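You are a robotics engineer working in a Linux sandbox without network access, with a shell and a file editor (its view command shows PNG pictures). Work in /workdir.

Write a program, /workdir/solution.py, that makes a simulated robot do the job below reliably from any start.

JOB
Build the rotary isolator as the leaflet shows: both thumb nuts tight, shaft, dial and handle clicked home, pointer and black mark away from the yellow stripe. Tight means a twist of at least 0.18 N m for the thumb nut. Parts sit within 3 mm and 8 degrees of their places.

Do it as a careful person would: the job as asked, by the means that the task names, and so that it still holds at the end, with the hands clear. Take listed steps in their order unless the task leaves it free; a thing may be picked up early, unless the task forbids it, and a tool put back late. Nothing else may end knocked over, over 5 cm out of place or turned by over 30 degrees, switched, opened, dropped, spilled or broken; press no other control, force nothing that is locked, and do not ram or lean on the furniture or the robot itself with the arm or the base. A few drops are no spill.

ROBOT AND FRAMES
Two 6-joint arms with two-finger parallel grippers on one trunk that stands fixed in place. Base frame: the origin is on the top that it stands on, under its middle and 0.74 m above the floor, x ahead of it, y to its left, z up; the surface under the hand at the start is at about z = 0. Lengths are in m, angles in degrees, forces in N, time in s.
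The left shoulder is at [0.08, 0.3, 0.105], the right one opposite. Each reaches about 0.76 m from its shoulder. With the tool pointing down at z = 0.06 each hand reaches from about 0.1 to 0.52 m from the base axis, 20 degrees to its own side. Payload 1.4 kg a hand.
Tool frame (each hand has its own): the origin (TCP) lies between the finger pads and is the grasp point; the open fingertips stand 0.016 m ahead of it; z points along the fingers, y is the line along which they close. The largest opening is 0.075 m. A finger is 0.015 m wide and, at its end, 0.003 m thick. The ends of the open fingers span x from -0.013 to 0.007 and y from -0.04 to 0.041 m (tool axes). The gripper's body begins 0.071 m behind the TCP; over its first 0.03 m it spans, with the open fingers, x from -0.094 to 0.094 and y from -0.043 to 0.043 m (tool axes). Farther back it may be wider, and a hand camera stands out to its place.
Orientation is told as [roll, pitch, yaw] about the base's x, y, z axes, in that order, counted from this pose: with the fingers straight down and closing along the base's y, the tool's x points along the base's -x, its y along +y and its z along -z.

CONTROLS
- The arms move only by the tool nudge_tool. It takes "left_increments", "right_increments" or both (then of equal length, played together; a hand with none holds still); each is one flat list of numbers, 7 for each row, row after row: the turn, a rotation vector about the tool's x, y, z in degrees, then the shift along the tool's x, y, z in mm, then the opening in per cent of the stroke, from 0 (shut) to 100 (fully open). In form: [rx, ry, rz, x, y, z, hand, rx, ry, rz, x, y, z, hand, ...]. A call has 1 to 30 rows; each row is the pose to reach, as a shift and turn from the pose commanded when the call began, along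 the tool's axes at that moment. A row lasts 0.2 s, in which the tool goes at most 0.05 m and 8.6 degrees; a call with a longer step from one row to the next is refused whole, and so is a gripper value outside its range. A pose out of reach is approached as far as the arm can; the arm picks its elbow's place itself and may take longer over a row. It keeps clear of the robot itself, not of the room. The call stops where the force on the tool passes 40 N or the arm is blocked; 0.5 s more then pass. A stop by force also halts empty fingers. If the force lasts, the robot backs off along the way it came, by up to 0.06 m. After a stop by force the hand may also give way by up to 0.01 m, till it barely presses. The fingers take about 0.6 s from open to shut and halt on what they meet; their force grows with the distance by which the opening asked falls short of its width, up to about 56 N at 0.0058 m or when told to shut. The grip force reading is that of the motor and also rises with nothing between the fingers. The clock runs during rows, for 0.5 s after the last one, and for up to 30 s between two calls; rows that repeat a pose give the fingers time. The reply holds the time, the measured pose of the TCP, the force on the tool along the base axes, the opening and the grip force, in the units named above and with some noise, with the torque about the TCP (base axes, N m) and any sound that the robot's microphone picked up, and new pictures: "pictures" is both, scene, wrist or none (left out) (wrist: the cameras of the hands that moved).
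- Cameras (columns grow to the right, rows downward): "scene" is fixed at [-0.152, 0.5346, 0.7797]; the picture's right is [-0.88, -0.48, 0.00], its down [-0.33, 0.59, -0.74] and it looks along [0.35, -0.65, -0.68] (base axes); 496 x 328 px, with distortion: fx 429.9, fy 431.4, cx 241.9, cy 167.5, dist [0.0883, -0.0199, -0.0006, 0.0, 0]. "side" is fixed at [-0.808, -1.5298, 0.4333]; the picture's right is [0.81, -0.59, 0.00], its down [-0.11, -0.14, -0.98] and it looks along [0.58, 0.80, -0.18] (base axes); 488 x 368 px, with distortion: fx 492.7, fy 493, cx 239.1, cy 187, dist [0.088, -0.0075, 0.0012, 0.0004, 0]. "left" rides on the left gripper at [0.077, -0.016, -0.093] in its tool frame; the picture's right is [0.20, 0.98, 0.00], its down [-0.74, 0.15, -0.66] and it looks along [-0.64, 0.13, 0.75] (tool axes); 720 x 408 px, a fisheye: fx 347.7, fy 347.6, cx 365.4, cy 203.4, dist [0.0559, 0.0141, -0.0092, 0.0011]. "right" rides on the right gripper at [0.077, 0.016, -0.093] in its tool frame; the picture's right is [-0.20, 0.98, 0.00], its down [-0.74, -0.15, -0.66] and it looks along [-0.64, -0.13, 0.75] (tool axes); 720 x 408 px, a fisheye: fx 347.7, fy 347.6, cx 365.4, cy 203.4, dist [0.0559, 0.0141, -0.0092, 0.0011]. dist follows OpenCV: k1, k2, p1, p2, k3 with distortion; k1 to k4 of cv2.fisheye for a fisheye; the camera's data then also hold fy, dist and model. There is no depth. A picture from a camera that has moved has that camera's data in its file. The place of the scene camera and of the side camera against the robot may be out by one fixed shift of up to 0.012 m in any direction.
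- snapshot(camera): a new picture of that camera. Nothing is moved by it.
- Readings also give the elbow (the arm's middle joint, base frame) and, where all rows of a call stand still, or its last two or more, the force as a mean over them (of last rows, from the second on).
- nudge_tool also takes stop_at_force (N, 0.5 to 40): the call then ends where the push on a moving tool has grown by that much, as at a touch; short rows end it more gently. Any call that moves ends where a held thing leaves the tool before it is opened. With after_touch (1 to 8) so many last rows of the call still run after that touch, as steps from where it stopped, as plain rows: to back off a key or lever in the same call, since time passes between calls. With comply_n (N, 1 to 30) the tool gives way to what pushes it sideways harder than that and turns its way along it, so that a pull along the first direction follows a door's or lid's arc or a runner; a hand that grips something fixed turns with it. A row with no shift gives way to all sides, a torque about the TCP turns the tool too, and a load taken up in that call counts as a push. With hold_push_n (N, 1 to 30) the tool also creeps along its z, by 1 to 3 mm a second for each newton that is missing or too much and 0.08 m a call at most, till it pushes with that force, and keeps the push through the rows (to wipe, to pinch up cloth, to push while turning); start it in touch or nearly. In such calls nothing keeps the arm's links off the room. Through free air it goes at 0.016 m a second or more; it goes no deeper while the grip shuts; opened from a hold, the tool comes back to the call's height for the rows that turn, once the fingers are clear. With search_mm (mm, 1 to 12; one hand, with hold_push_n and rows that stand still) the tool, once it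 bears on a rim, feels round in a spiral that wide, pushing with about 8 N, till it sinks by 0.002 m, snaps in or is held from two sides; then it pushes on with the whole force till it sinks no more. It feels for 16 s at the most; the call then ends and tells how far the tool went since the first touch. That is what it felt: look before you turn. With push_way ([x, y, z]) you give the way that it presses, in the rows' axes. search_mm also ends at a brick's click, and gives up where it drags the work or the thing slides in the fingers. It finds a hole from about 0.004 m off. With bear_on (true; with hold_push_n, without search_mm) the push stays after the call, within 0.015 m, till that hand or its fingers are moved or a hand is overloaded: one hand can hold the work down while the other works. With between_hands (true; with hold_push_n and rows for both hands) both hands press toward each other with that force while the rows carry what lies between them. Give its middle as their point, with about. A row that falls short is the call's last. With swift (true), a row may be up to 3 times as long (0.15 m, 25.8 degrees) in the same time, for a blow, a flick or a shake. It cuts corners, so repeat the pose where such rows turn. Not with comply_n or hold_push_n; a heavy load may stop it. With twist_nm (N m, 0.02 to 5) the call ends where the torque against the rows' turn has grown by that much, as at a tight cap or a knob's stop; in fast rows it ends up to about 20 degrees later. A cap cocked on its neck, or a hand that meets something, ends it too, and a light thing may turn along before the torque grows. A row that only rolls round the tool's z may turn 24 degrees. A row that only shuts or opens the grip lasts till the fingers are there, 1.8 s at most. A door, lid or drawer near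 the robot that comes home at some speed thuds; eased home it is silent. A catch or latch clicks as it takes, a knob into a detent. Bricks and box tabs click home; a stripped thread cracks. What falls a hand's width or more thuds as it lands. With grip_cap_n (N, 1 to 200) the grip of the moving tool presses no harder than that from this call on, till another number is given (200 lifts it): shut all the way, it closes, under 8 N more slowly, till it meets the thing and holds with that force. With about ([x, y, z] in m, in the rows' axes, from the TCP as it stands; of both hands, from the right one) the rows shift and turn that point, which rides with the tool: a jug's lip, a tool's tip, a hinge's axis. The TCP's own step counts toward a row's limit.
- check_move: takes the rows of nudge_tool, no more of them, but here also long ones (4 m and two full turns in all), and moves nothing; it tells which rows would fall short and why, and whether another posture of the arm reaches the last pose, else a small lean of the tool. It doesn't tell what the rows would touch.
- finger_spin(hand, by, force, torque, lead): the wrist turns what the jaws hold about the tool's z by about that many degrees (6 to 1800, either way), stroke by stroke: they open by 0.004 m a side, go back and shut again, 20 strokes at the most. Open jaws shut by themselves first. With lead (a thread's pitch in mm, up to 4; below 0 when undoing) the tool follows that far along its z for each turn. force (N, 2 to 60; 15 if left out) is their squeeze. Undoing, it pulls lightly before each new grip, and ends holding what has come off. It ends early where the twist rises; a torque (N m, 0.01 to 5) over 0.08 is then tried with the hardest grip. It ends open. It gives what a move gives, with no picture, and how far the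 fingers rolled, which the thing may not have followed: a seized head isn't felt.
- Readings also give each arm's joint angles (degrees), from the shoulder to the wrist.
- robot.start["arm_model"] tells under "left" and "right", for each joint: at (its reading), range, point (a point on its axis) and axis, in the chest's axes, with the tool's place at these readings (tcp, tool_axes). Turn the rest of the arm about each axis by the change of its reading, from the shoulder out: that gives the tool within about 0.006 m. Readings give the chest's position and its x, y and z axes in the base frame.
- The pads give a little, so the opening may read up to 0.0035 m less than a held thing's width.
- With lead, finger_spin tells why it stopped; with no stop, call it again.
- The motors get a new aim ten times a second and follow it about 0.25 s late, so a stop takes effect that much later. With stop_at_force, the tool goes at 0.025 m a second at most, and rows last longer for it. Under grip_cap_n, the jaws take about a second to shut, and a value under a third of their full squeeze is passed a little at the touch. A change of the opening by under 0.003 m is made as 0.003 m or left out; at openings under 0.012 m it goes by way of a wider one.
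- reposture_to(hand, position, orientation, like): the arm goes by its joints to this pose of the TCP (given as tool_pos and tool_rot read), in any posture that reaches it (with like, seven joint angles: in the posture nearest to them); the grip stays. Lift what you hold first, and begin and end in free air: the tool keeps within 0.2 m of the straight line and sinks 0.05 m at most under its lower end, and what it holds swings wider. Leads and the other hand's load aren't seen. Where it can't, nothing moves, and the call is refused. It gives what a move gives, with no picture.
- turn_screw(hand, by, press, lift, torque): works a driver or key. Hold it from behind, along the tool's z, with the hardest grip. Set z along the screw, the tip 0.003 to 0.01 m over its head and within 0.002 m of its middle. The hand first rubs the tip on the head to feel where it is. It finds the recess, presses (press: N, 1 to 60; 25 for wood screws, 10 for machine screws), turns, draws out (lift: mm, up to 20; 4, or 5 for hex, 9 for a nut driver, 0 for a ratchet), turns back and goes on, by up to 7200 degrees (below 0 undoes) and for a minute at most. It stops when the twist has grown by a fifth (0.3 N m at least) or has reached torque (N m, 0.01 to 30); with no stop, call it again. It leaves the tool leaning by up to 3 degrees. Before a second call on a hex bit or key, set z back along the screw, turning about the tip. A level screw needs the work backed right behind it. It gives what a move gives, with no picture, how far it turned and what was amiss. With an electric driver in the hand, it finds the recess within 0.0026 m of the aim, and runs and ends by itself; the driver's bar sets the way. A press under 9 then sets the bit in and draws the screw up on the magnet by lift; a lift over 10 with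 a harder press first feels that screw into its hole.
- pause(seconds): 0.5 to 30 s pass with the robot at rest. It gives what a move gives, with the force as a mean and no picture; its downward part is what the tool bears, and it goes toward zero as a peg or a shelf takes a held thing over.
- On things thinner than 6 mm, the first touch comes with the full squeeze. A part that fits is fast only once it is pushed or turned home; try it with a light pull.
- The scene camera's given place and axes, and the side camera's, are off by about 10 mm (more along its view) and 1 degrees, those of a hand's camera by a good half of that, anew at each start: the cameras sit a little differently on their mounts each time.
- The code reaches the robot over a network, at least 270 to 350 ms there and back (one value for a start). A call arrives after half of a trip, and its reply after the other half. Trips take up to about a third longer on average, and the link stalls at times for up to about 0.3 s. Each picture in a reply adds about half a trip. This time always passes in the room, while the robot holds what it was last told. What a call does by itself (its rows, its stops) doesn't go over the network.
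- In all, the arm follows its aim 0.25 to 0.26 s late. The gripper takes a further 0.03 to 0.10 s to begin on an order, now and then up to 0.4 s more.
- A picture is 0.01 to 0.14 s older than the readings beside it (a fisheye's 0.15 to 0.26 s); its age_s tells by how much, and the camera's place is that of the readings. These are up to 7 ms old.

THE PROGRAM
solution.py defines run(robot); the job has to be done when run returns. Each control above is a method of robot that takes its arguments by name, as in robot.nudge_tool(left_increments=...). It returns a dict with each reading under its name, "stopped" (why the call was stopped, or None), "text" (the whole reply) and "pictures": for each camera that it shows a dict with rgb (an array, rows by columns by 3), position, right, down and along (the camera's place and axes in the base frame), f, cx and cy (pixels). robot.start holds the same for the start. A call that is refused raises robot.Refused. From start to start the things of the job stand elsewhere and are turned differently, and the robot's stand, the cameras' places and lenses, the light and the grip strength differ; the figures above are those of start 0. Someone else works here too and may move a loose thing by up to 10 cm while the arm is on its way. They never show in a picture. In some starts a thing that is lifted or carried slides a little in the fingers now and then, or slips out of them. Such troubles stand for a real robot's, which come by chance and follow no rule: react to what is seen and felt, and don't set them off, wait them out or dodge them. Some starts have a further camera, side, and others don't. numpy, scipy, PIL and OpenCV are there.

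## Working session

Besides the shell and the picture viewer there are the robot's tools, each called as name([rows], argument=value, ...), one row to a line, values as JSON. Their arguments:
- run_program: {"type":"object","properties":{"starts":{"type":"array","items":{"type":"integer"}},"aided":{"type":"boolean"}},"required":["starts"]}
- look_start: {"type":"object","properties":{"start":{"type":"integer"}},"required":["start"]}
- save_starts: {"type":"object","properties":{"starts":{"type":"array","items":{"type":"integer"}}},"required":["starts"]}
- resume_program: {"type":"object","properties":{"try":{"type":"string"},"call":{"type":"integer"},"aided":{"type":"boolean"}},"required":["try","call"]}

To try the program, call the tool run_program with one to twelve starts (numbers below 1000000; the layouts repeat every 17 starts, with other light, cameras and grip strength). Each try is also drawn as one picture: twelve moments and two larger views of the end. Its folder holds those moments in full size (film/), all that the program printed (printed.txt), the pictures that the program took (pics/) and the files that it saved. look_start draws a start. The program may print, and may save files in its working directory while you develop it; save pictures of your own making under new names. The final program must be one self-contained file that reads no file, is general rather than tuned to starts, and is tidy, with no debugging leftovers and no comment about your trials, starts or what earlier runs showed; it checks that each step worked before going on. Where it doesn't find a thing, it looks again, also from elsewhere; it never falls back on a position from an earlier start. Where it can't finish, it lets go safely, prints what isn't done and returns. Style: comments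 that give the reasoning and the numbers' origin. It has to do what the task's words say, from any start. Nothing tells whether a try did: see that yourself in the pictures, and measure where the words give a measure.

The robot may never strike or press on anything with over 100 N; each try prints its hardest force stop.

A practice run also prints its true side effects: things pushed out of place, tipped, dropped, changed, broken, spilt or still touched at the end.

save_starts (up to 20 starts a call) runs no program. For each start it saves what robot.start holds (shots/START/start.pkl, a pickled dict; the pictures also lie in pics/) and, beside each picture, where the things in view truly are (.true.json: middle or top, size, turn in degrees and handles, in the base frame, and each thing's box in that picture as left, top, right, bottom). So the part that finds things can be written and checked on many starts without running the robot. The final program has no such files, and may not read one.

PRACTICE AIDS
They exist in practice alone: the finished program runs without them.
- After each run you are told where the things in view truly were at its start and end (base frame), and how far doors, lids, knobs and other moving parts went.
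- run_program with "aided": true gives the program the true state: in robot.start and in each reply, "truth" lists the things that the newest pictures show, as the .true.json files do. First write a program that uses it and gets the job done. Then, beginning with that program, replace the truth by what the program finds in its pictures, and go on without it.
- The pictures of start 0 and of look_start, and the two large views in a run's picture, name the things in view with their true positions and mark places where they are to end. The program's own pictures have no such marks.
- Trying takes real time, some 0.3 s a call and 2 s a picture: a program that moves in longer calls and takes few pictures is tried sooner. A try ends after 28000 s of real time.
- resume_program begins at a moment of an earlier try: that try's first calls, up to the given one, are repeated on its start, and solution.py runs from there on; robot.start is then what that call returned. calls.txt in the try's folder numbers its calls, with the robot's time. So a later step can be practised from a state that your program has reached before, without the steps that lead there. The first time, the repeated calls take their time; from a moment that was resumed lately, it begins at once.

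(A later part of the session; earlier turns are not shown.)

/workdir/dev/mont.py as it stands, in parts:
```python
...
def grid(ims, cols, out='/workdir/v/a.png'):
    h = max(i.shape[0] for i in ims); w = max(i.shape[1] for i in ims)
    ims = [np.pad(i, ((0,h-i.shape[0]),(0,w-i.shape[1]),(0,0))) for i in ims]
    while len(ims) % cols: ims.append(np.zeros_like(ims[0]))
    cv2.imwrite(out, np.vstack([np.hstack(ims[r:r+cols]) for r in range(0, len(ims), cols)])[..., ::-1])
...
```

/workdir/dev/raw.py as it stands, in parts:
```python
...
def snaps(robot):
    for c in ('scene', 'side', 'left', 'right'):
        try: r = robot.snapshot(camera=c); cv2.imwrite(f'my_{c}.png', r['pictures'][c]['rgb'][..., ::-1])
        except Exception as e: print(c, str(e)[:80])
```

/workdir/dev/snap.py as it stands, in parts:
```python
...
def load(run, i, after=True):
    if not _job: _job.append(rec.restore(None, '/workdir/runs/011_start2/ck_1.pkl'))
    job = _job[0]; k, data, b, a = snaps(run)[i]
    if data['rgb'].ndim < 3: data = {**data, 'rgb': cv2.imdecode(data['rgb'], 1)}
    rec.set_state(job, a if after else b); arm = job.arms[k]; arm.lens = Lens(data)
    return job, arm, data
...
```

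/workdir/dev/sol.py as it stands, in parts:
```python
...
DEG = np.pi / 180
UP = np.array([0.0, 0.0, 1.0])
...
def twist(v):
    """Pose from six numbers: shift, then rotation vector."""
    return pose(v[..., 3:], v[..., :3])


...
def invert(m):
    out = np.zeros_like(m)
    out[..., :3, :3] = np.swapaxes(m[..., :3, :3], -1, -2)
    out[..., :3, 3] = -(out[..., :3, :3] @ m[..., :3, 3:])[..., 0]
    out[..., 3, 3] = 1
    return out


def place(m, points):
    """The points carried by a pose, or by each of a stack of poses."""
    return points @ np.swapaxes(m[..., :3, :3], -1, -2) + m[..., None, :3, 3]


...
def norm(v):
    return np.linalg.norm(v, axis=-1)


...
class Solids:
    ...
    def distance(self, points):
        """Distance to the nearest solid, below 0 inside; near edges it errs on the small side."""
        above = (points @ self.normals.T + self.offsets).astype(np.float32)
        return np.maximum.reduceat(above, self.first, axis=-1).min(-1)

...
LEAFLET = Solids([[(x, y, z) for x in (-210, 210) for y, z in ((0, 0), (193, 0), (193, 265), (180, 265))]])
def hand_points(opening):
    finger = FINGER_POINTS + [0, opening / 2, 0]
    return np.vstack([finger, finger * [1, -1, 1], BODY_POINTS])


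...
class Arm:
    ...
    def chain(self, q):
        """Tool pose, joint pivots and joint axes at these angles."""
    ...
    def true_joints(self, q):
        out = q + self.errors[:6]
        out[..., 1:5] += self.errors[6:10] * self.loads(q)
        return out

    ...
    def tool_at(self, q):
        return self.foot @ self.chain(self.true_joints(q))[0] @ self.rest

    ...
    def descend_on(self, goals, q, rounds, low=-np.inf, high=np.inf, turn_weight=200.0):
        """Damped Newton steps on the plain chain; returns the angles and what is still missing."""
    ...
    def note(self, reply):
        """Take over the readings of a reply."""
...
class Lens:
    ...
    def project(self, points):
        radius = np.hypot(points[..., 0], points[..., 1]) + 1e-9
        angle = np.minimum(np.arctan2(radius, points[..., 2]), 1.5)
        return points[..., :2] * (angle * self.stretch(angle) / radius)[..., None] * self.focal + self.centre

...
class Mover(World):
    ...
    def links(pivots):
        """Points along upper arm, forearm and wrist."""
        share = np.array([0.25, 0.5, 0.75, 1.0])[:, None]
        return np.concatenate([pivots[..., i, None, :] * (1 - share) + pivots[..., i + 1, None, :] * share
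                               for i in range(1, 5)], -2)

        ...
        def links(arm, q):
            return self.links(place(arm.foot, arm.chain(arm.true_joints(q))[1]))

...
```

View /workdir/v/a.png

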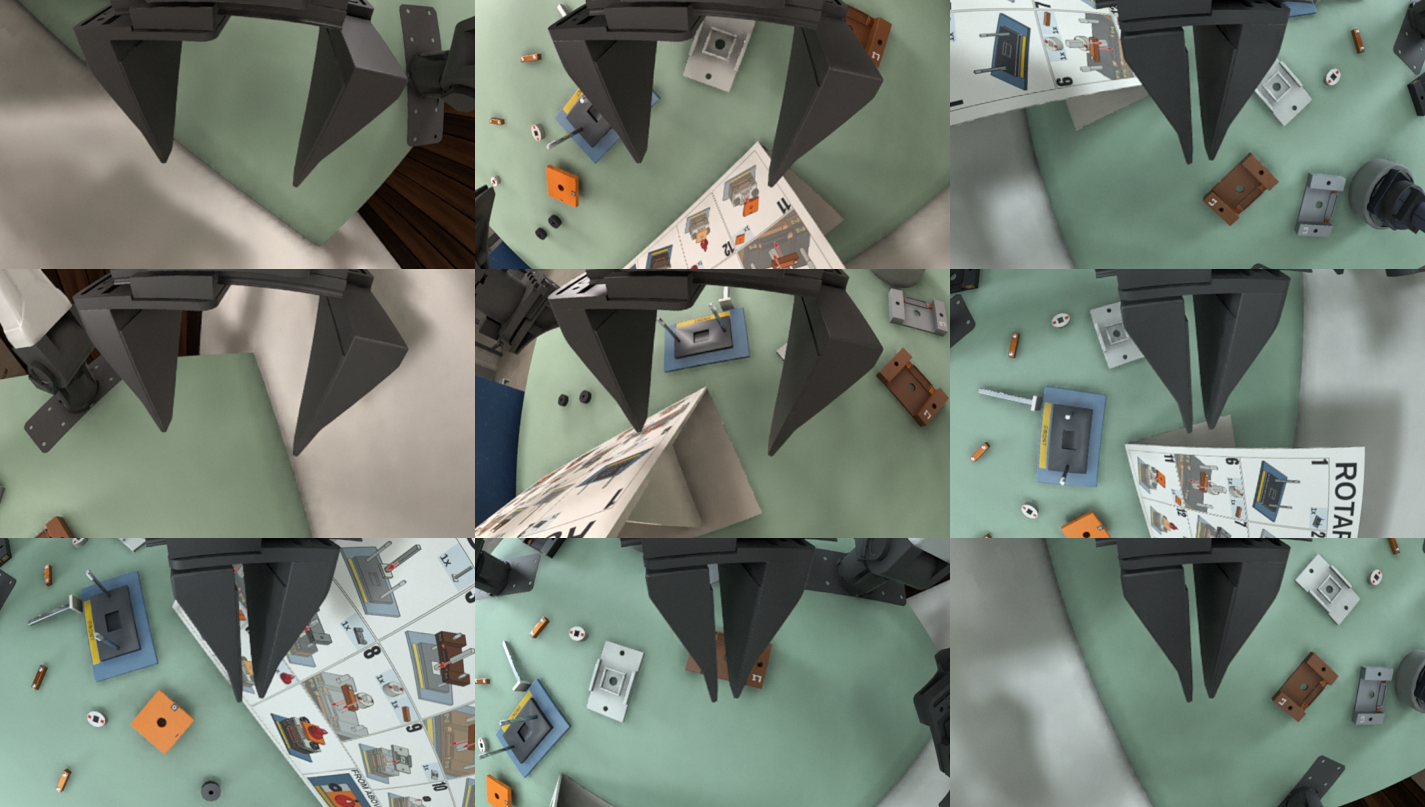

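```bash
cd /workdir/dev; export OMP_NUM_THREADS=1; cat > t61.py <<'E'
import sys, pickle, snap, rec, mont
from sol import *
run = sys.argv[1]; ims = []
for i in map(int, sys.argv[2].split(',')):
    job, arm, d = snap.load(run, i)
    L = job.leaflet if job.leaflet is not None else snap.snaps(run)[-1][3]['leaflet']
    im = d['rgb'].copy()
    cam = invert(arm.tool @ arm.mount) @ L
    prof = [(0,0),(193,0),(193,265),(180,265)]
    segs = [((x,)+prof[k], (x,)+prof[(k+1)%4]) for x in (-210,210) for k in range(4)] + [((-210,)+p,(210,)+p) for p in prof]
    for a, b in segs:
        pts = place(cam, np.linspace(a, b, 80)); pts = pts[pts[:,2] > 10]
        if len(pts):
            for u, v in arm.lens.project(pts): cv2.circle(im, (int(u), int(v)), 1, (255,0,255), -1)
    ims.append(np.ascontiguousarray(im[::-1, ::-1]))
mont.grid(ims, 2)
E
python t61.py 043_start86 75,81,87,92; grep -n "PIC" ../runs/043_start86/dev.txt | sed -n 22,30p | tr '\n' ' '
```

```text
236:PIC 21 call 49 238:PIC 22 call 51 241:PIC 23 call 53 251:PIC 24 call 56 261:PIC 25 call 62 274:PIC 26 call 66 286:PIC 27 call 70 304:PIC 28 call 74 315:PIC 29 call 76 
```

View /workdir/v/a.png

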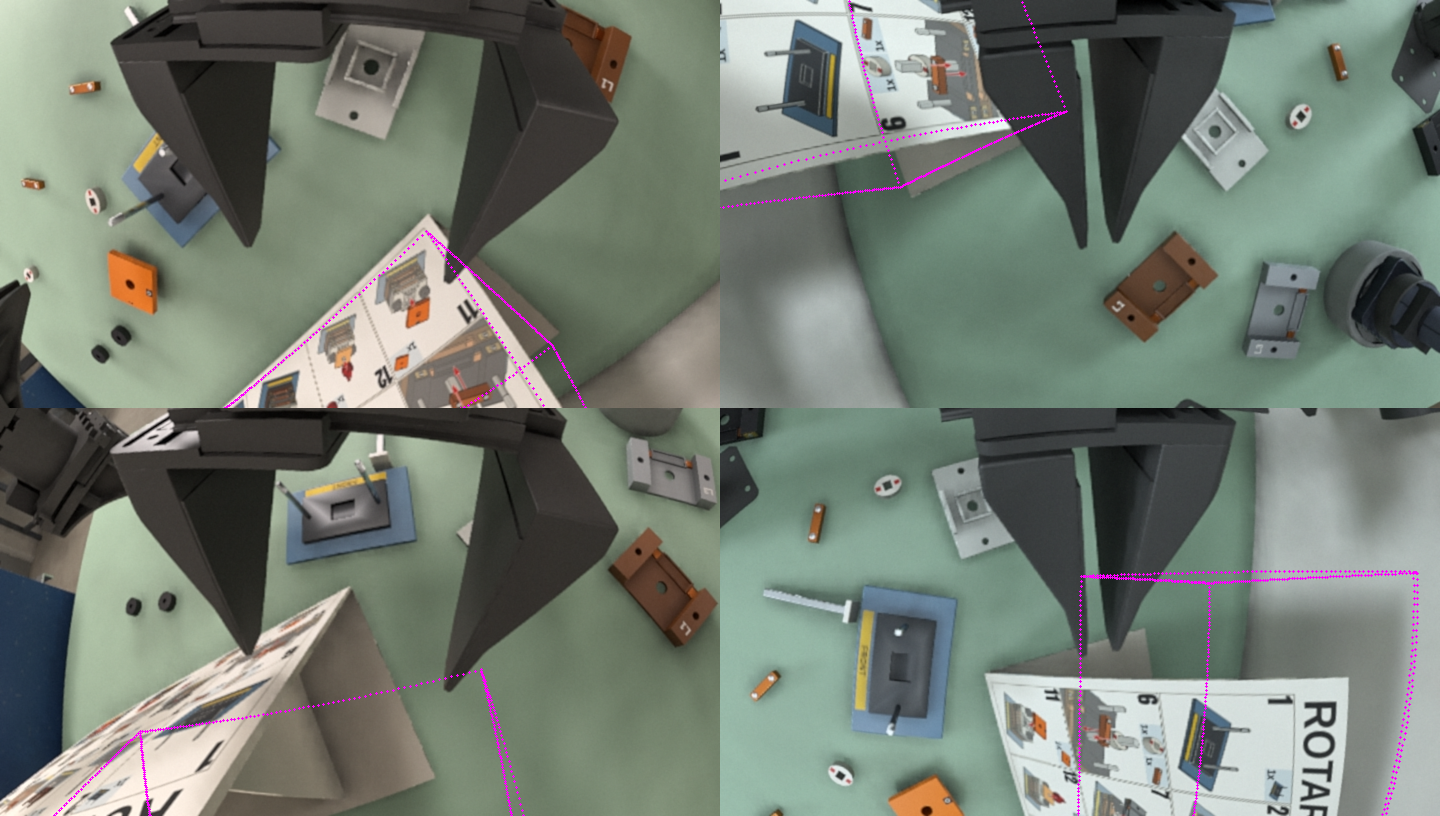

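```bash
cd /workdir/dev; export OMP_NUM_THREADS=1; cat src/c_arm.py; sed -n 195,222p src/b_shapes.py
```

```text
# --------------------------------------------------------------------------- arms

JOINTS = [0, 1, 3, 4, 5, 6]                     # the third of the seven readings is no joint
ROW_MM, ROW_TURN = 36.0, 7.5 * DEG              # a row may take 50 mm and 8.6 degrees
JOINT_MARGIN = 1.5 * DEG
GIVE = 0.3                                      # mm that the links bend for a newton on the tool
STICTION = np.array([0.02, 0.18, 0.09, 0.25, 0.17, 0.28]) * DEG     # how far behind its aim a joint stays


class Arm:
    """One arm: its kinematics, what has been learnt of their errors, and its calls.

    `q` always means joint angles as the motors read them.  The true joints differ from them by
    offsets and by sag under gravity, and the arm's foot is shifted and tilted: these are its 6, 4
    and 6 `errors`.  `rest` is what that model leaves over near the present posture, and `mount`
    is the true place of the camera on the hand."""

    def __init__(self, robot, side):
        self.robot, self.side = robot, side
        start, model = robot.start, robot.start["arm_model"][side]
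        chest = frame(np.array(start["chest axes"]).T, np.array(start["chest position"]) * 1000)
        self.home = np.array(model["at"])[JOINTS] * DEG
        self.low, self.high = (np.array(model["range"])[JOINTS] * DEG + [JOINT_MARGIN, -JOINT_MARGIN]).T
        self.pivots = place(chest, np.array(model["point"])[JOINTS] * 1000)
        self.axes = np.array(model["axis"])[JOINTS] @ chest[:3, :3].T
        self.axes /= norm(self.axes)[:, None]
        self.home_tool = chest @ frame(np.array(model["tool_axes"]).T, np.array(model["tcp"]) * 1000)
        self.shoulder = self.pivots[0] * [1, 1, 0]
        self.errors, self.rest = np.zeros(16), pose()
        self.command, self.held, self.width, self.slack, self.heard = 100.0, None, 0.0, np.zeros(6), ""
        self.grip, self.tries = None, 0         # of the part held, and how often it was tried to fit it
        self.note(start)
        camera = start["pictures"][side]
        axes = np.c_[camera["right"], camera["down"], camera["along"]]
        self.mount = invert(self.read) @ frame(axes, np.array(camera["position"]) * 1000)
        self.lens, self.finger_fits, self.sure_looks = Lens(camera), 0, 0
        self.q_looked, self.force_looked = self.q, self.force

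    # ---- kinematics; all of it takes stacks of postures

    def chain(self, q):
        """Tool pose, joint pivots and joint axes at these angles."""
        angle = np.asarray(q) - self.home
        m = np.broadcast_to(np.eye(4), angle.shape[:-1] + (4, 4))
        pivots, axes = [], []
        for i, (pivot, axis) in enumerate(zip(self.pivots, self.axes)):
            pivots.append(m[..., :3, :3] @ pivot + m[..., :3, 3])
            axes.append(m[..., :3, :3] @ axis)
            k = np.zeros((4, 4))
            k[:3, :3], k[:3, 3] = skew(axis), np.cross(pivot, axis)
            a = angle[..., i, None, None]
            m = m @ (np.eye(4) + np.sin(a) * k + (1 - np.cos(a)) * (k @ k))
        return m @ self.home_tool, np.stack(pivots, -2), np.stack(axes, -2)

    def loads(self, q):
        """Rough gravity torques (N m) on joints 2 to 5, for links of 0.7 to 1.3 kg."""
        tool, pivots, axes = self.chain(q)
        weights = [((pivots[..., 1, :] + pivots[..., 2, :]) / 2, 0.013, 1),
                   ((pivots[..., 2, :] + pivots[..., 3, :]) / 2, 0.010, 2),
                   (pivots[..., 4, :], 0.007, 3), ((pivots[..., 5, :] + tool[..., :3, 3]) / 2, 0.007, 5)]
        return np.stack([sum(w * (np.cross(UP, c - pivots[..., j, :]) * axes[..., j, :]).sum(-1)
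                             for c, w, link in weights if link >= j) for j in range(1, 5)], -1)

    def true_joints(self, q):
        out = q + self.errors[:6]
        out[..., 1:5] += self.errors[6:10] * self.loads(q)
        return out

    @property
    def foot(self):
        return pose(at=self.shoulder) @ twist(self.errors[10:]) @ pose(at=-self.shoulder)

    def tool_at(self, q):
        return self.foot @ self.chain(self.true_joints(q))[0] @ self.rest

    def sensitivity(self):
        """How the true tool pose (a twist in its own frame) depends on `errors`."""
        tool, pivots, axes = self.chain(self.true_joints(self.q))
        rates = np.c_[np.cross(axes, tool[:3, 3] - pivots) @ tool[:3, :3], axes @ tool[:3, :3]].T
        return np.c_[rates, rates[:, 1:5] * self.loads(self.q), adjoint(invert(tool) @ pose(at=self.shoulder))]

    def descend_on(self, goals, q, rounds, low=-np.inf, high=np.inf, turn_weight=200.0):
        """Damped Newton steps on the plain chain; returns the angles and what is still missing."""
        weight = np.r_[1, 1, 1, [turn_weight] * 3]
        for _ in range(rounds):
            tool, pivots, axes = self.chain(q)
            miss = untwist(goals @ invert(tool))
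            miss[..., :3] = goals[..., :3, 3] - tool[..., :3, 3]
            miss *= weight
            if np.abs(miss).max() < 0.02:
                break
            rates = np.concatenate([np.cross(axes, tool[..., None, :3, 3] - pivots), axes], -1) * weight
            pull = (rates @ miss[..., None])[..., 0]
            rates = rates * ~((q <= low) & (pull < 0) | (q >= high) & (pull > 0))[..., None]
            normal = rates @ np.swapaxes(rates, -1, -2) + 10 * np.eye(6)
            step = np.linalg.solve(normal, rates @ miss[..., None])[..., 0]
            q = np.clip(q + step * np.minimum(1, 0.5 / (np.abs(step).max(-1, keepdims=True) + 1e-9)), low, high)
        return q, norm(miss)

    def solve(self, goals, seed=None, turn_weight=200.0):
        """Angles that bring the true tool to the goals, and whether they get there."""
        goals = invert(self.foot) @ goals @ invert(self.rest)
        if seed is None:
            wrist = place(goals, np.array([[-43.0, 0, -150]]))[..., 0, :] - self.shoulder
            q = np.broadcast_to(self.home, goals.shape[:-2] + (6,)).copy()
            bearing, mirror = np.arctan2(wrist[..., 1], wrist[..., 0]), np.sign(self.axes[0, 2])
            q[..., 0] = mirror * bearing
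            q[..., 5] = mirror * wrap(bearing - np.arctan2(-goals[..., 0, 1], goals[..., 1, 1]))
            q = self.descend_on(goals, q, 8)[0]
        else:
            q = np.broadcast_to(seed, goals.shape[:-2] + (6,))
        for rounds in (6, 3):
            off = self.true_joints(q) - q
            q, miss = self.descend_on(goals, np.clip(q, self.low, self.high) + off, rounds,
                                      self.low + off, self.high + off, turn_weight)
            q = q - off
        return q, miss < 0.5

    def approach(self, goals, seed=None):
        """The same, but with a joint at its limit the tool may lean by up to 4 degrees."""
        q, reached = self.solve(goals, seed)
        return (q, reached) if reached.all() else self.solve(goals, q, turn_weight=7.0)

    @property
    def tool(self):
        return self.tool_at(self.q)

    @property
    def bears(self):
        """Whether the tool rests on something; in free air the force reads up to 3 N."""
        return self.force[2] > 5

    # ---- calls

    def note(self, reply):
        """Take over the readings of a reply."""
        def get(name):
            return np.array(reply[f"{self.side}_{name}"], float)

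        turn = Rotation.from_euler("xyz", get("tool_rot"), degrees=True).as_matrix()
        self.read = frame(turn @ FINGERS_DOWN, get("tool_pos") * 1000)
        # The pose is told more finely than the angles, so these are refined to match it.
        self.q = self.descend_on(self.read, get("joint angles")[JOINTS] * DEG, 4)[0]
        self.aim = self.read
        self.opening, self.force = float(get("width")) * 1000, get("contact_force")
        self.reply = reply
        self.heard += " ".join(line for line in reply.get("text", "").splitlines() if "heard" in line)

    def rows(self, poses):
        steps = untwist(invert(self.aim) @ poses)
        for last, turn in zip(steps[:, 3:], steps[1:, 3:]):
            if norm(turn - last) > np.pi:       # go on past half a turn rather than flip over
                turn *= 1 - 2 * np.pi / norm(turn)
        return np.c_[steps[:, 3:] / DEG, steps[:, :3], np.full(len(steps), self.command)]

    def play(self, path, still=0, picture=False, pressing=False, opening=None, at_row=None, **options):
        """Run through the postures, a row each, then stand for `still` rows.  The fingers go to
        the `opening`, if any, `at_row` or else at the end.  Returns whether all rows ran.  Rows count
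        from the pose last commanded, which is taken to be the one measured: that works off
        friction and sag.  Only while `pressing` do the two differ."""
        poses, before = self.chain(np.vstack([path] + [path[-1:]] * still))[0], self.q
        commands = np.full(len(poses), self.command)
        if opening is not None:
            commands[len(path) if at_row is None else at_row:] = min(100.0, 100 * opening / STROKE)
        while len(poses):
            # Rotation vectors stretch as they grow; a new call begins before a step gets too long.
            rows = self.rows(poses[:30])
            far = norm(np.diff(rows[:, :3], axis=0, prepend=0)) > (25 if options.get("swift") else 8.5)
            count = max(1, far.argmax()) if far.any() else len(far)
            rows[:count, 6], self.command = commands[:count], commands[count - 1]
            now, poses, commands = poses[:count], poses[count:], commands[count:]
            arguments = {f"{self.side}_increments": rows[:count].round(3).ravel().tolist(), **options}
            if picture and not len(poses):
                arguments["pictures"] = "wrist"
            self.note(self.robot.nudge_tool(**arguments))
            if self.reply["stopped"]:
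                return False
            if pressing or len(poses):
                self.aim = now[-1]
        moved = np.abs(self.q - before) > 0.04 * DEG
        last = path[-1] - (path[-2] if len(path) > 1 else before)
        self.slack = np.where(moved, np.sign(last) * STICTION, (self.slack + path[-1] - before).clip(-STICTION, STICTION))
        return True

    def eased(self, q):
        """What to ask for so that the joints, with their friction, stop at q."""
        way = q - self.q
        return q + (np.abs(way) > 0.04 * DEG) * (np.sign(way) * STICTION - self.slack)

    def between(self, a, b, pace=1.0):
        """Postures from a (left out) to b, evenly spaced and no more than a row apart."""
        fine = self.chain(np.linspace(a, b, 9))[0]
        steps = untwist(invert(fine[:-1]) @ fine[1:])
        rows = 8 * max(norm(steps[:, :3]).max() / ROW_MM, norm(steps[:, 3:]).max() / ROW_TURN) / pace
        return np.linspace(a, b, int(rows) + 2)[1:]

    def line(self, goal, step):
        """Postures on the straight way of the true tool to the goal, or None if out of reach."""
        tool = self.tool
        way = untwist(invert(tool) @ goal)
        count = int(max(norm(way[:3]) / step, norm(way[3:]) / ROW_TURN)) + 1
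        path, reached = self.approach(tool @ twist(np.linspace(0 * way, way, count + 1)[1:]), self.q)
        return path if reached.all() else None
TIP_Z = 16.0
STROKE = 75.0
FINGER_SECTIONS = [raised(np.array([[back, pad], [front, pad], [front, outer], [back, outer]]), z)
                   for z, back, front, pad, outer in ((TIP_Z + 0.5, -7, 5.5, 0, 3), (-11, -30.5, 6, 0, 8),
                                                      (-35, -53, 6.3, 1, 18), (-50, -74, 6.5, 1.5, 24),
                                                      (-58, -94, 6.5, 1.5, 25), (-71, -94, 6.5, 1.5, 25))]
FINGER = Solids([np.vstack(pair) for pair in zip(FINGER_SECTIONS, FINGER_SECTIONS[1:])])
HAND_BODY = Solids([raised(rect(102, 86, -43), -101, -71),          # rails
                    raised(rect(80, 76, -43), -200, -101),          # motor
                    raised(rect(80, 40, 35), -135, -105),           # the camera's bracket
                    raised(rect(36, 68, 84), -122, -84)])           # the camera, of either hand


def wire(solids, step):
    """Points on the edges of four-sided solids."""
    pairs = [(i, (i + 1) % 4 + 4 * (i // 4)) for i in range(8)] + [(i, i + 4) for i in range(4)]
    return np.vstack([solids.corners] + [along(c[i], c[j], step) for c in solids.corner_sets
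                                         for i, j in pairs if norm(c[i] - c[j]) > step])


FINGER_POINTS, BODY_POINTS = np.unique(wire(FINGER, 11), axis=0), wire(HAND_BODY, 30)
# The robot's own fixtures: the camera pole at the origin, and each arm's plate and column.
FIXTURES = Solids([np.vstack([raised(oval(105, sides=8), 0, 60), raised(oval(70, x=-110, sides=8), 450)])]
                  + [raised(outline + [60, y], foot, top) for y in (-300, 300) for outline, foot, top in
                     ((rect(72, 200), 0, 5), (oval(80, sides=8), 0, 70), (oval(104, sides=8), 70, 135))])
# The leaflet is an A-frame 420 wide and 265 high that leans back by 193 from its front edge.
LEAFLET = Solids([[(x, y, z) for x in (-210, 210) for y, z in ((0, 0), (193, 0), (193, 265), (180, 265))]])
```

```bash
cd /workdir/dev; export OMP_NUM_THREADS=1; cat > t62.py <<'E'
import sys, pickle, snap, rec, mont
from sol import *
run = sys.argv[1]
log = pickle.load(open(f'/workdir/runs/{run}/log.pkl','rb'))
job, arm, d = snap.load(run, int(sys.argv[2]))
for c in range(int(sys.argv[3]), int(sys.argv[4])+1):
    n, kw, o = log[c]
    if n != 'nudge_tool': continue
    side = 'left' if 'left_increments' in kw else 'right'
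    arm = next(a for a in job.arms if a.side == side)
    prev = next(l[2] for l in log[c-1::-1] if l[0] != 'check_move')
    arm.note(prev)
    rows = np.array(kw[side+'_increments']).reshape(-1, 7)
    poses = arm.read @ twist(np.c_[rows[:,3:6], rows[:,:3]*DEG]); q = arm.q; print('call', c, side, len(rows), prev['clock'], o['clock'])
    for p in poses:
        q = arm.descend_on(p, q, 10)[0]
        tool = arm.tool_at(q); hp = hand_points(arm.opening)
        hand = place(invert(job.leaflet) @ tool, hp); limbs = place(invert(job.leaflet), job.links(place(arm.foot, arm.chain(arm.true_joints(q))[1])))
        dh, dl = LEAFLET.distance(hand), LEAFLET.distance(limbs) - 54
        print(tool[:3,3].round(), (q/DEG).round(), 'hand', dh.min().round(), hp[dh.argmin()].round(), hand[dh.argmin()].round(), 'limb', dl.min().round(), dl.argmin(), limbs[dl.argmin()].round())
E
python t62.py 043_start86 86 243 244
```

```text
call 244 left 17 692.5 698.6
[317. 321. 209.] [  32.  -23.  122.   75.  136. -107.] hand 158.0 [  6.  62. -71.] [-368.  157.  254.] limb 136.0 11 [-400.   69.  300.]
[334. 296. 220.] [  35.  -18.  116.   76.  135. -105.] hand 132.0 [  6.  62. -58.] [-342.  157.  259.] limb 115.0 11 [-379.   60.  315.]
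[349. 269. 228.] [  37.  -14.  110.   76.  133. -103.] hand 106.0 [  6.  62. -58.] [-316.  145.  271.] limb 93.0 11 [-357.   49.  327.]
[363. 240. 235.] [  40.   -9.  104.   77.  132. -101.] hand 80.0 [  6.  62. -58.] [-290.  130.  281.] limb 88.0 13 [-352.   49.  322.]
[375. 210. 240.] [ 42.  -4.  97.  77. 131. -99.] hand 56.0 [  6.  58. -42.] [-266.  124.  277.] limb 83.0 15 [-347.   47.  314.]
[384. 178. 243.] [ 45.   1.  91.  78. 129. -97.] hand 38.0 [ 6. 40. 16.] [-248.  144.  235.] limb 100.0 15 [-325.   31.  319.]
[391. 146. 244.] [ 48.   6.  85.  78. 128. -94.] hand 32.0 [ 6. 38. 16.] [-225.  123.  237.] limb 117.0 15 [-304.   13.  323.]
[395. 113. 243.] [ 50.  11.  79.  79. 126. -92.] hand 52.0 [ 6. 38. 16.] [-200.   98.  237.] limb 134.0 15 [-284.   -7.  325.]
[397.  79. 241.] [ 53.  15.  73.  79. 125. -90.] hand 46.0 [  6. -40.  16.] [-251.   96.  224.] limb 152.0 15 [-266.  -28.  325.]
[396.  45. 236.] [ 56.  20.  67.  80. 123. -88.] hand 65.0 [  6. -40.  16.] [-231.   69.  218.] limb 170.0 15 [-250.  -52.  323.]
[391.  12. 230.] [ 58.  25.  60.  81. 122. -86.] hand 85.0 [  6. -40.  16.] [-212.   40.  210.] limb 167.0 4 [-431.  -21.  361.]
[384. -21. 221.] [ 61.  30.  54.  81. 120. -84.] hand 105.0 [  6. -40.  16.] [-197.    9.  200.] limb 175.0 4 [-417.  -37.  352.]
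[384. -21. 221.] [ 61.  30.  54.  81. 120. -84.] hand 105.0 [  6. -40.  16.] [-197.    9.  200.] limb 175.0 4 [-417.  -37.  352.]
[397. -20. 200.] [ 59.  29.  61.  75. 120. -86.] hand 85.0 [  6. -40.  16.] [-188.   18.  179.] limb 167.0 4 [-415.  -31.  348.]
[397. -20. 200.] [ 59.  29.  61.  75. 120. -86.] hand 85.0 [  6. -40.  16.] [-188.   18.  179.] limb 167.0 4 [-415.  -31.  348.]
[397. -20. 200.] [ 59.  29.  61.  75. 120. -86.] hand 85.0 [  6. -40.  16.] [-188.   18.  179.] limb 167.0 4 [-415.  -31.  348.]
[397. -20. 200.] [ 59.  29.  61.  75. 120. -86.] hand 85.0 [  6. -40.  16.] [-188.   18.  179.] limb 167.0 4 [-415.  -31.  348.]
```

```bash
cd /workdir/dev; export OMP_NUM_THREADS=1; python t62.py 043_start86 82 205 242 | awk '/^call/ {if (best!="") print best; print; m=1e9; best=""; next} {match($0,/hand [-0-9.]+/); h=substr($0,RSTART+5,RLENGTH-5)+0; match($0,/limb [-0-9.]+/); l=substr($0,RSTART+5,RLENGTH-5)+0; v=h<l?h:l; if (v<m) {m=v; best=$0}} END {print best}'; python t61.py 043_start86 82,83,84,85,86,88
```

```text
call 205 right 12 638.0 641.3
[290.  52. 198.] [37. 19. 85. 62. 43. 84.] hand 106.0 [-94.  30. -58.] [-174.   -5.  181.] limb 138.0 11 [-138.  -35.  290.]
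call 207 right 30 641.3 649.9
[316.  24. 198.] [31. 17. 87. 62. 43. 85.] hand 110.0 [-7.  8. 16.] [-252.   -8.  184.] limb 154.0 15 [-139.  -77.  258.]
call 208 right 1 649.9 650.9
[ 121. -483.  169.] [-112.  -16.  122.   84.   54.   58.] hand 525.0 [ 6. -8. 16.] [ -84. -527.  159.] limb 403.0 0 [-250. -437.  169.]
call 234 right 10 650.9 665.2
[ 143. -492.  166.] [-105.  -15.  123.   79.   51.   60.] hand 518.0 [ 6. -8. 16.] [ -61. -521.  155.] limb 404.0 0 [-249. -438.  170.]
call 236 right 21 665.2 671.6
[ 399. -303.  134.] [ 0. 25. 73. 82. 90.  1.] hand 229.0 [-94.  43. -71.] [  70. -138.  204.] limb 262.0 11 [  84. -179.  299.]
call 238 left 26 671.6 678.5
[308. 311. 188.] [-19. -20. 110.  76.  84.  95.] hand 140.0 [102. -34. -84.] [-350.  163.  291.] limb 222.0 11 [-486.  239.  351.]
call 240 left 16 678.5 684.2
[299. 297. 181.] [-16. -20. 111.  77.  84.  90.] hand 141.0 [102. -34. -84.] [-351.  137.  281.] limb 213.0 11 [-477.  232.  345.]
call 242 left 28 684.2 692.5
[191. 214. 163.] [ 18. -19. 113.  86.  84.  37.] hand 149.0 [-94. -62. -58.] [-359.   96.  217.] limb 140.0 11 [-404.  121.  322.]
```

View /workdir/v/a.png

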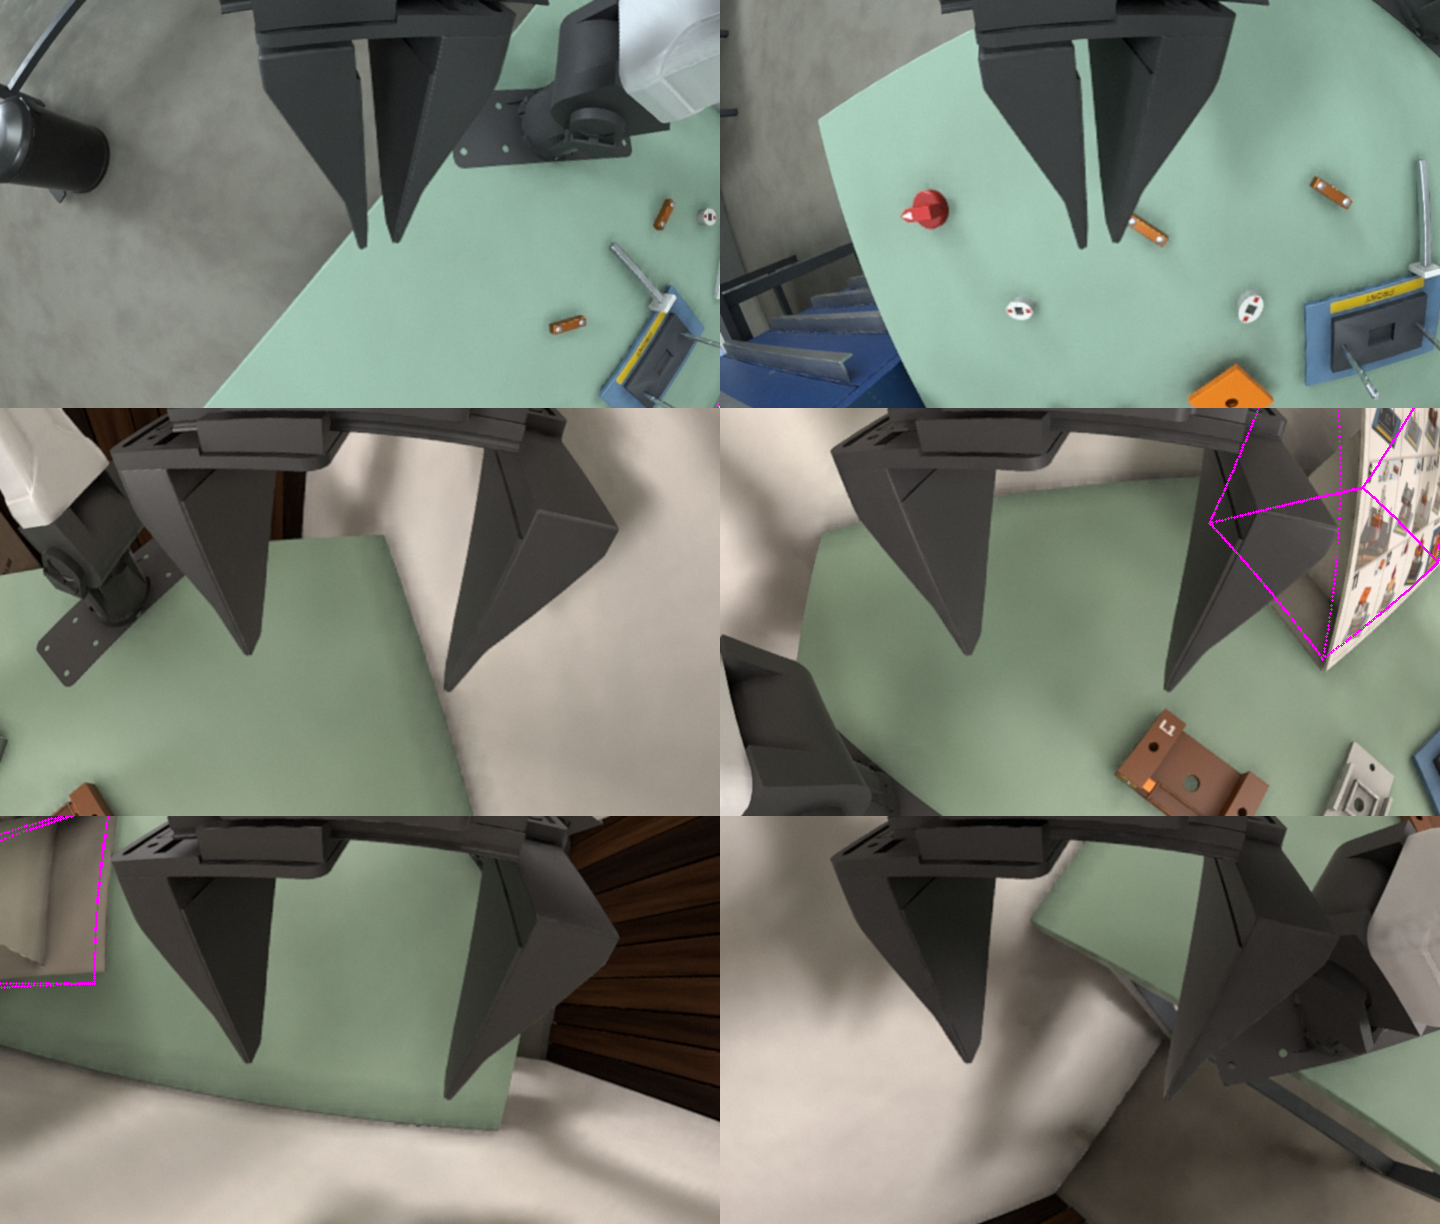

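```bash
cd /workdir/dev; export OMP_NUM_THREADS=1; grep -n -A22 "^class Lens" src/d_picture.py | head -40; cat > t63.py <<'E'
import snap
from sol import *
def ray(run, i, u, v):
    job, arm, d = snap.load(run, i); cam = arm.tool @ arm.mount
    px = np.array([[719 - u, 407 - v]], float)
    K = np.array([[d['f'],0,d['cx']],[0,d['fy'],d['cy']],[0,0,1]])
    n = cv2.fisheye.undistortPoints(px[None], K, np.array(d['dist'], float)[:4])[0,0]
    return cam[:3,3], cam[:3,:3] @ np.r_[n, 1]
def ground(o, r, z=0): return o + r * (z - o[2]) / r[2]
run = '043_start86'
a = ground(*ray(run, 92, 986-720, 674-408)); b = ground(*ray(run, 92, 1145-720, 629-408)); print(a, b, norm(b-a))
e = ground(*ray(run, 92, 1021-720, 407)); print('front dir', (e-a)/norm(e-a), (b-a)/norm(b-a))
o, r = ray(run, 92, 1348-720, 677-408); n = (e-a)/norm(e-a); t = (a-o)@n/(r@n); p = o+t*r; print('top', p, norm((p-a)[:2]), p[2], norm(p-a))
n = np.cross(b-a, UP); t = (a-o)@n/(r@n); p = o+t*r; print('top', p, norm((p-a)[:2]), p[2], norm(p-a)); print(o)
a = ground(*ray(run, 87, 349, 588-408)); b = ground(*ray(run, 87, 435, 777-408)); print(a, b, norm(b-a))
E
python t63.py
```

```text
5:class Lens:
6-    """OpenCV's fisheye model of a hand camera."""
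7-
8-    def __init__(self, data):
9-        self.focal, self.centre = np.array([data["f"], data["fy"]]), np.array([data["cx"], data["cy"]])
10-        self.k, self.size = np.array(data["dist"]), np.array(data["rgb"].shape[1::-1])
11-
12-    def stretch(self, angle):
13-        a2, k = angle * angle, self.k
14-        return 1 + a2 * (k[0] + a2 * (k[1] + a2 * (k[2] + a2 * k[3])))
15-
16-    def project(self, points):
17-        radius = np.hypot(points[..., 0], points[..., 1]) + 1e-9
18-        angle = np.minimum(np.arctan2(radius, points[..., 2]), 1.5)
19-        return points[..., :2] * (angle * self.stretch(angle) / radius)[..., None] * self.focal + self.centre
20-
21-    def rays(self, pixels):
22-        flat = (np.asarray(pixels, float) - self.centre) / self.focal
23-        angle = radius = norm(flat) + 1e-9
24-        for _ in range(6):
25-            angle = radius / self.stretch(angle)
26-        return np.concatenate([flat * (np.sin(angle) / radius)[..., None], np.cos(angle)[..., None]], -1)
27-
[ 377.89 -127.25    0.  ] [461.83  47.96  -0.  ] 194.27660861779097
front dir [ 0.89 -0.46  0.  ] [ 0.43  0.9  -0.  ]
top [454.95  21.5  257.62] 167.52522284908136 257.615315866753 307.2952184134359
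top [445.02  12.87 263.08] 155.36686433283694 263.0805559250354 305.5327174599209
[ 289.12 -122.69  348.88]
[ 376.01 -128.7     0.  ] [457.15  47.73   0.  ] 194.19297474736976
```

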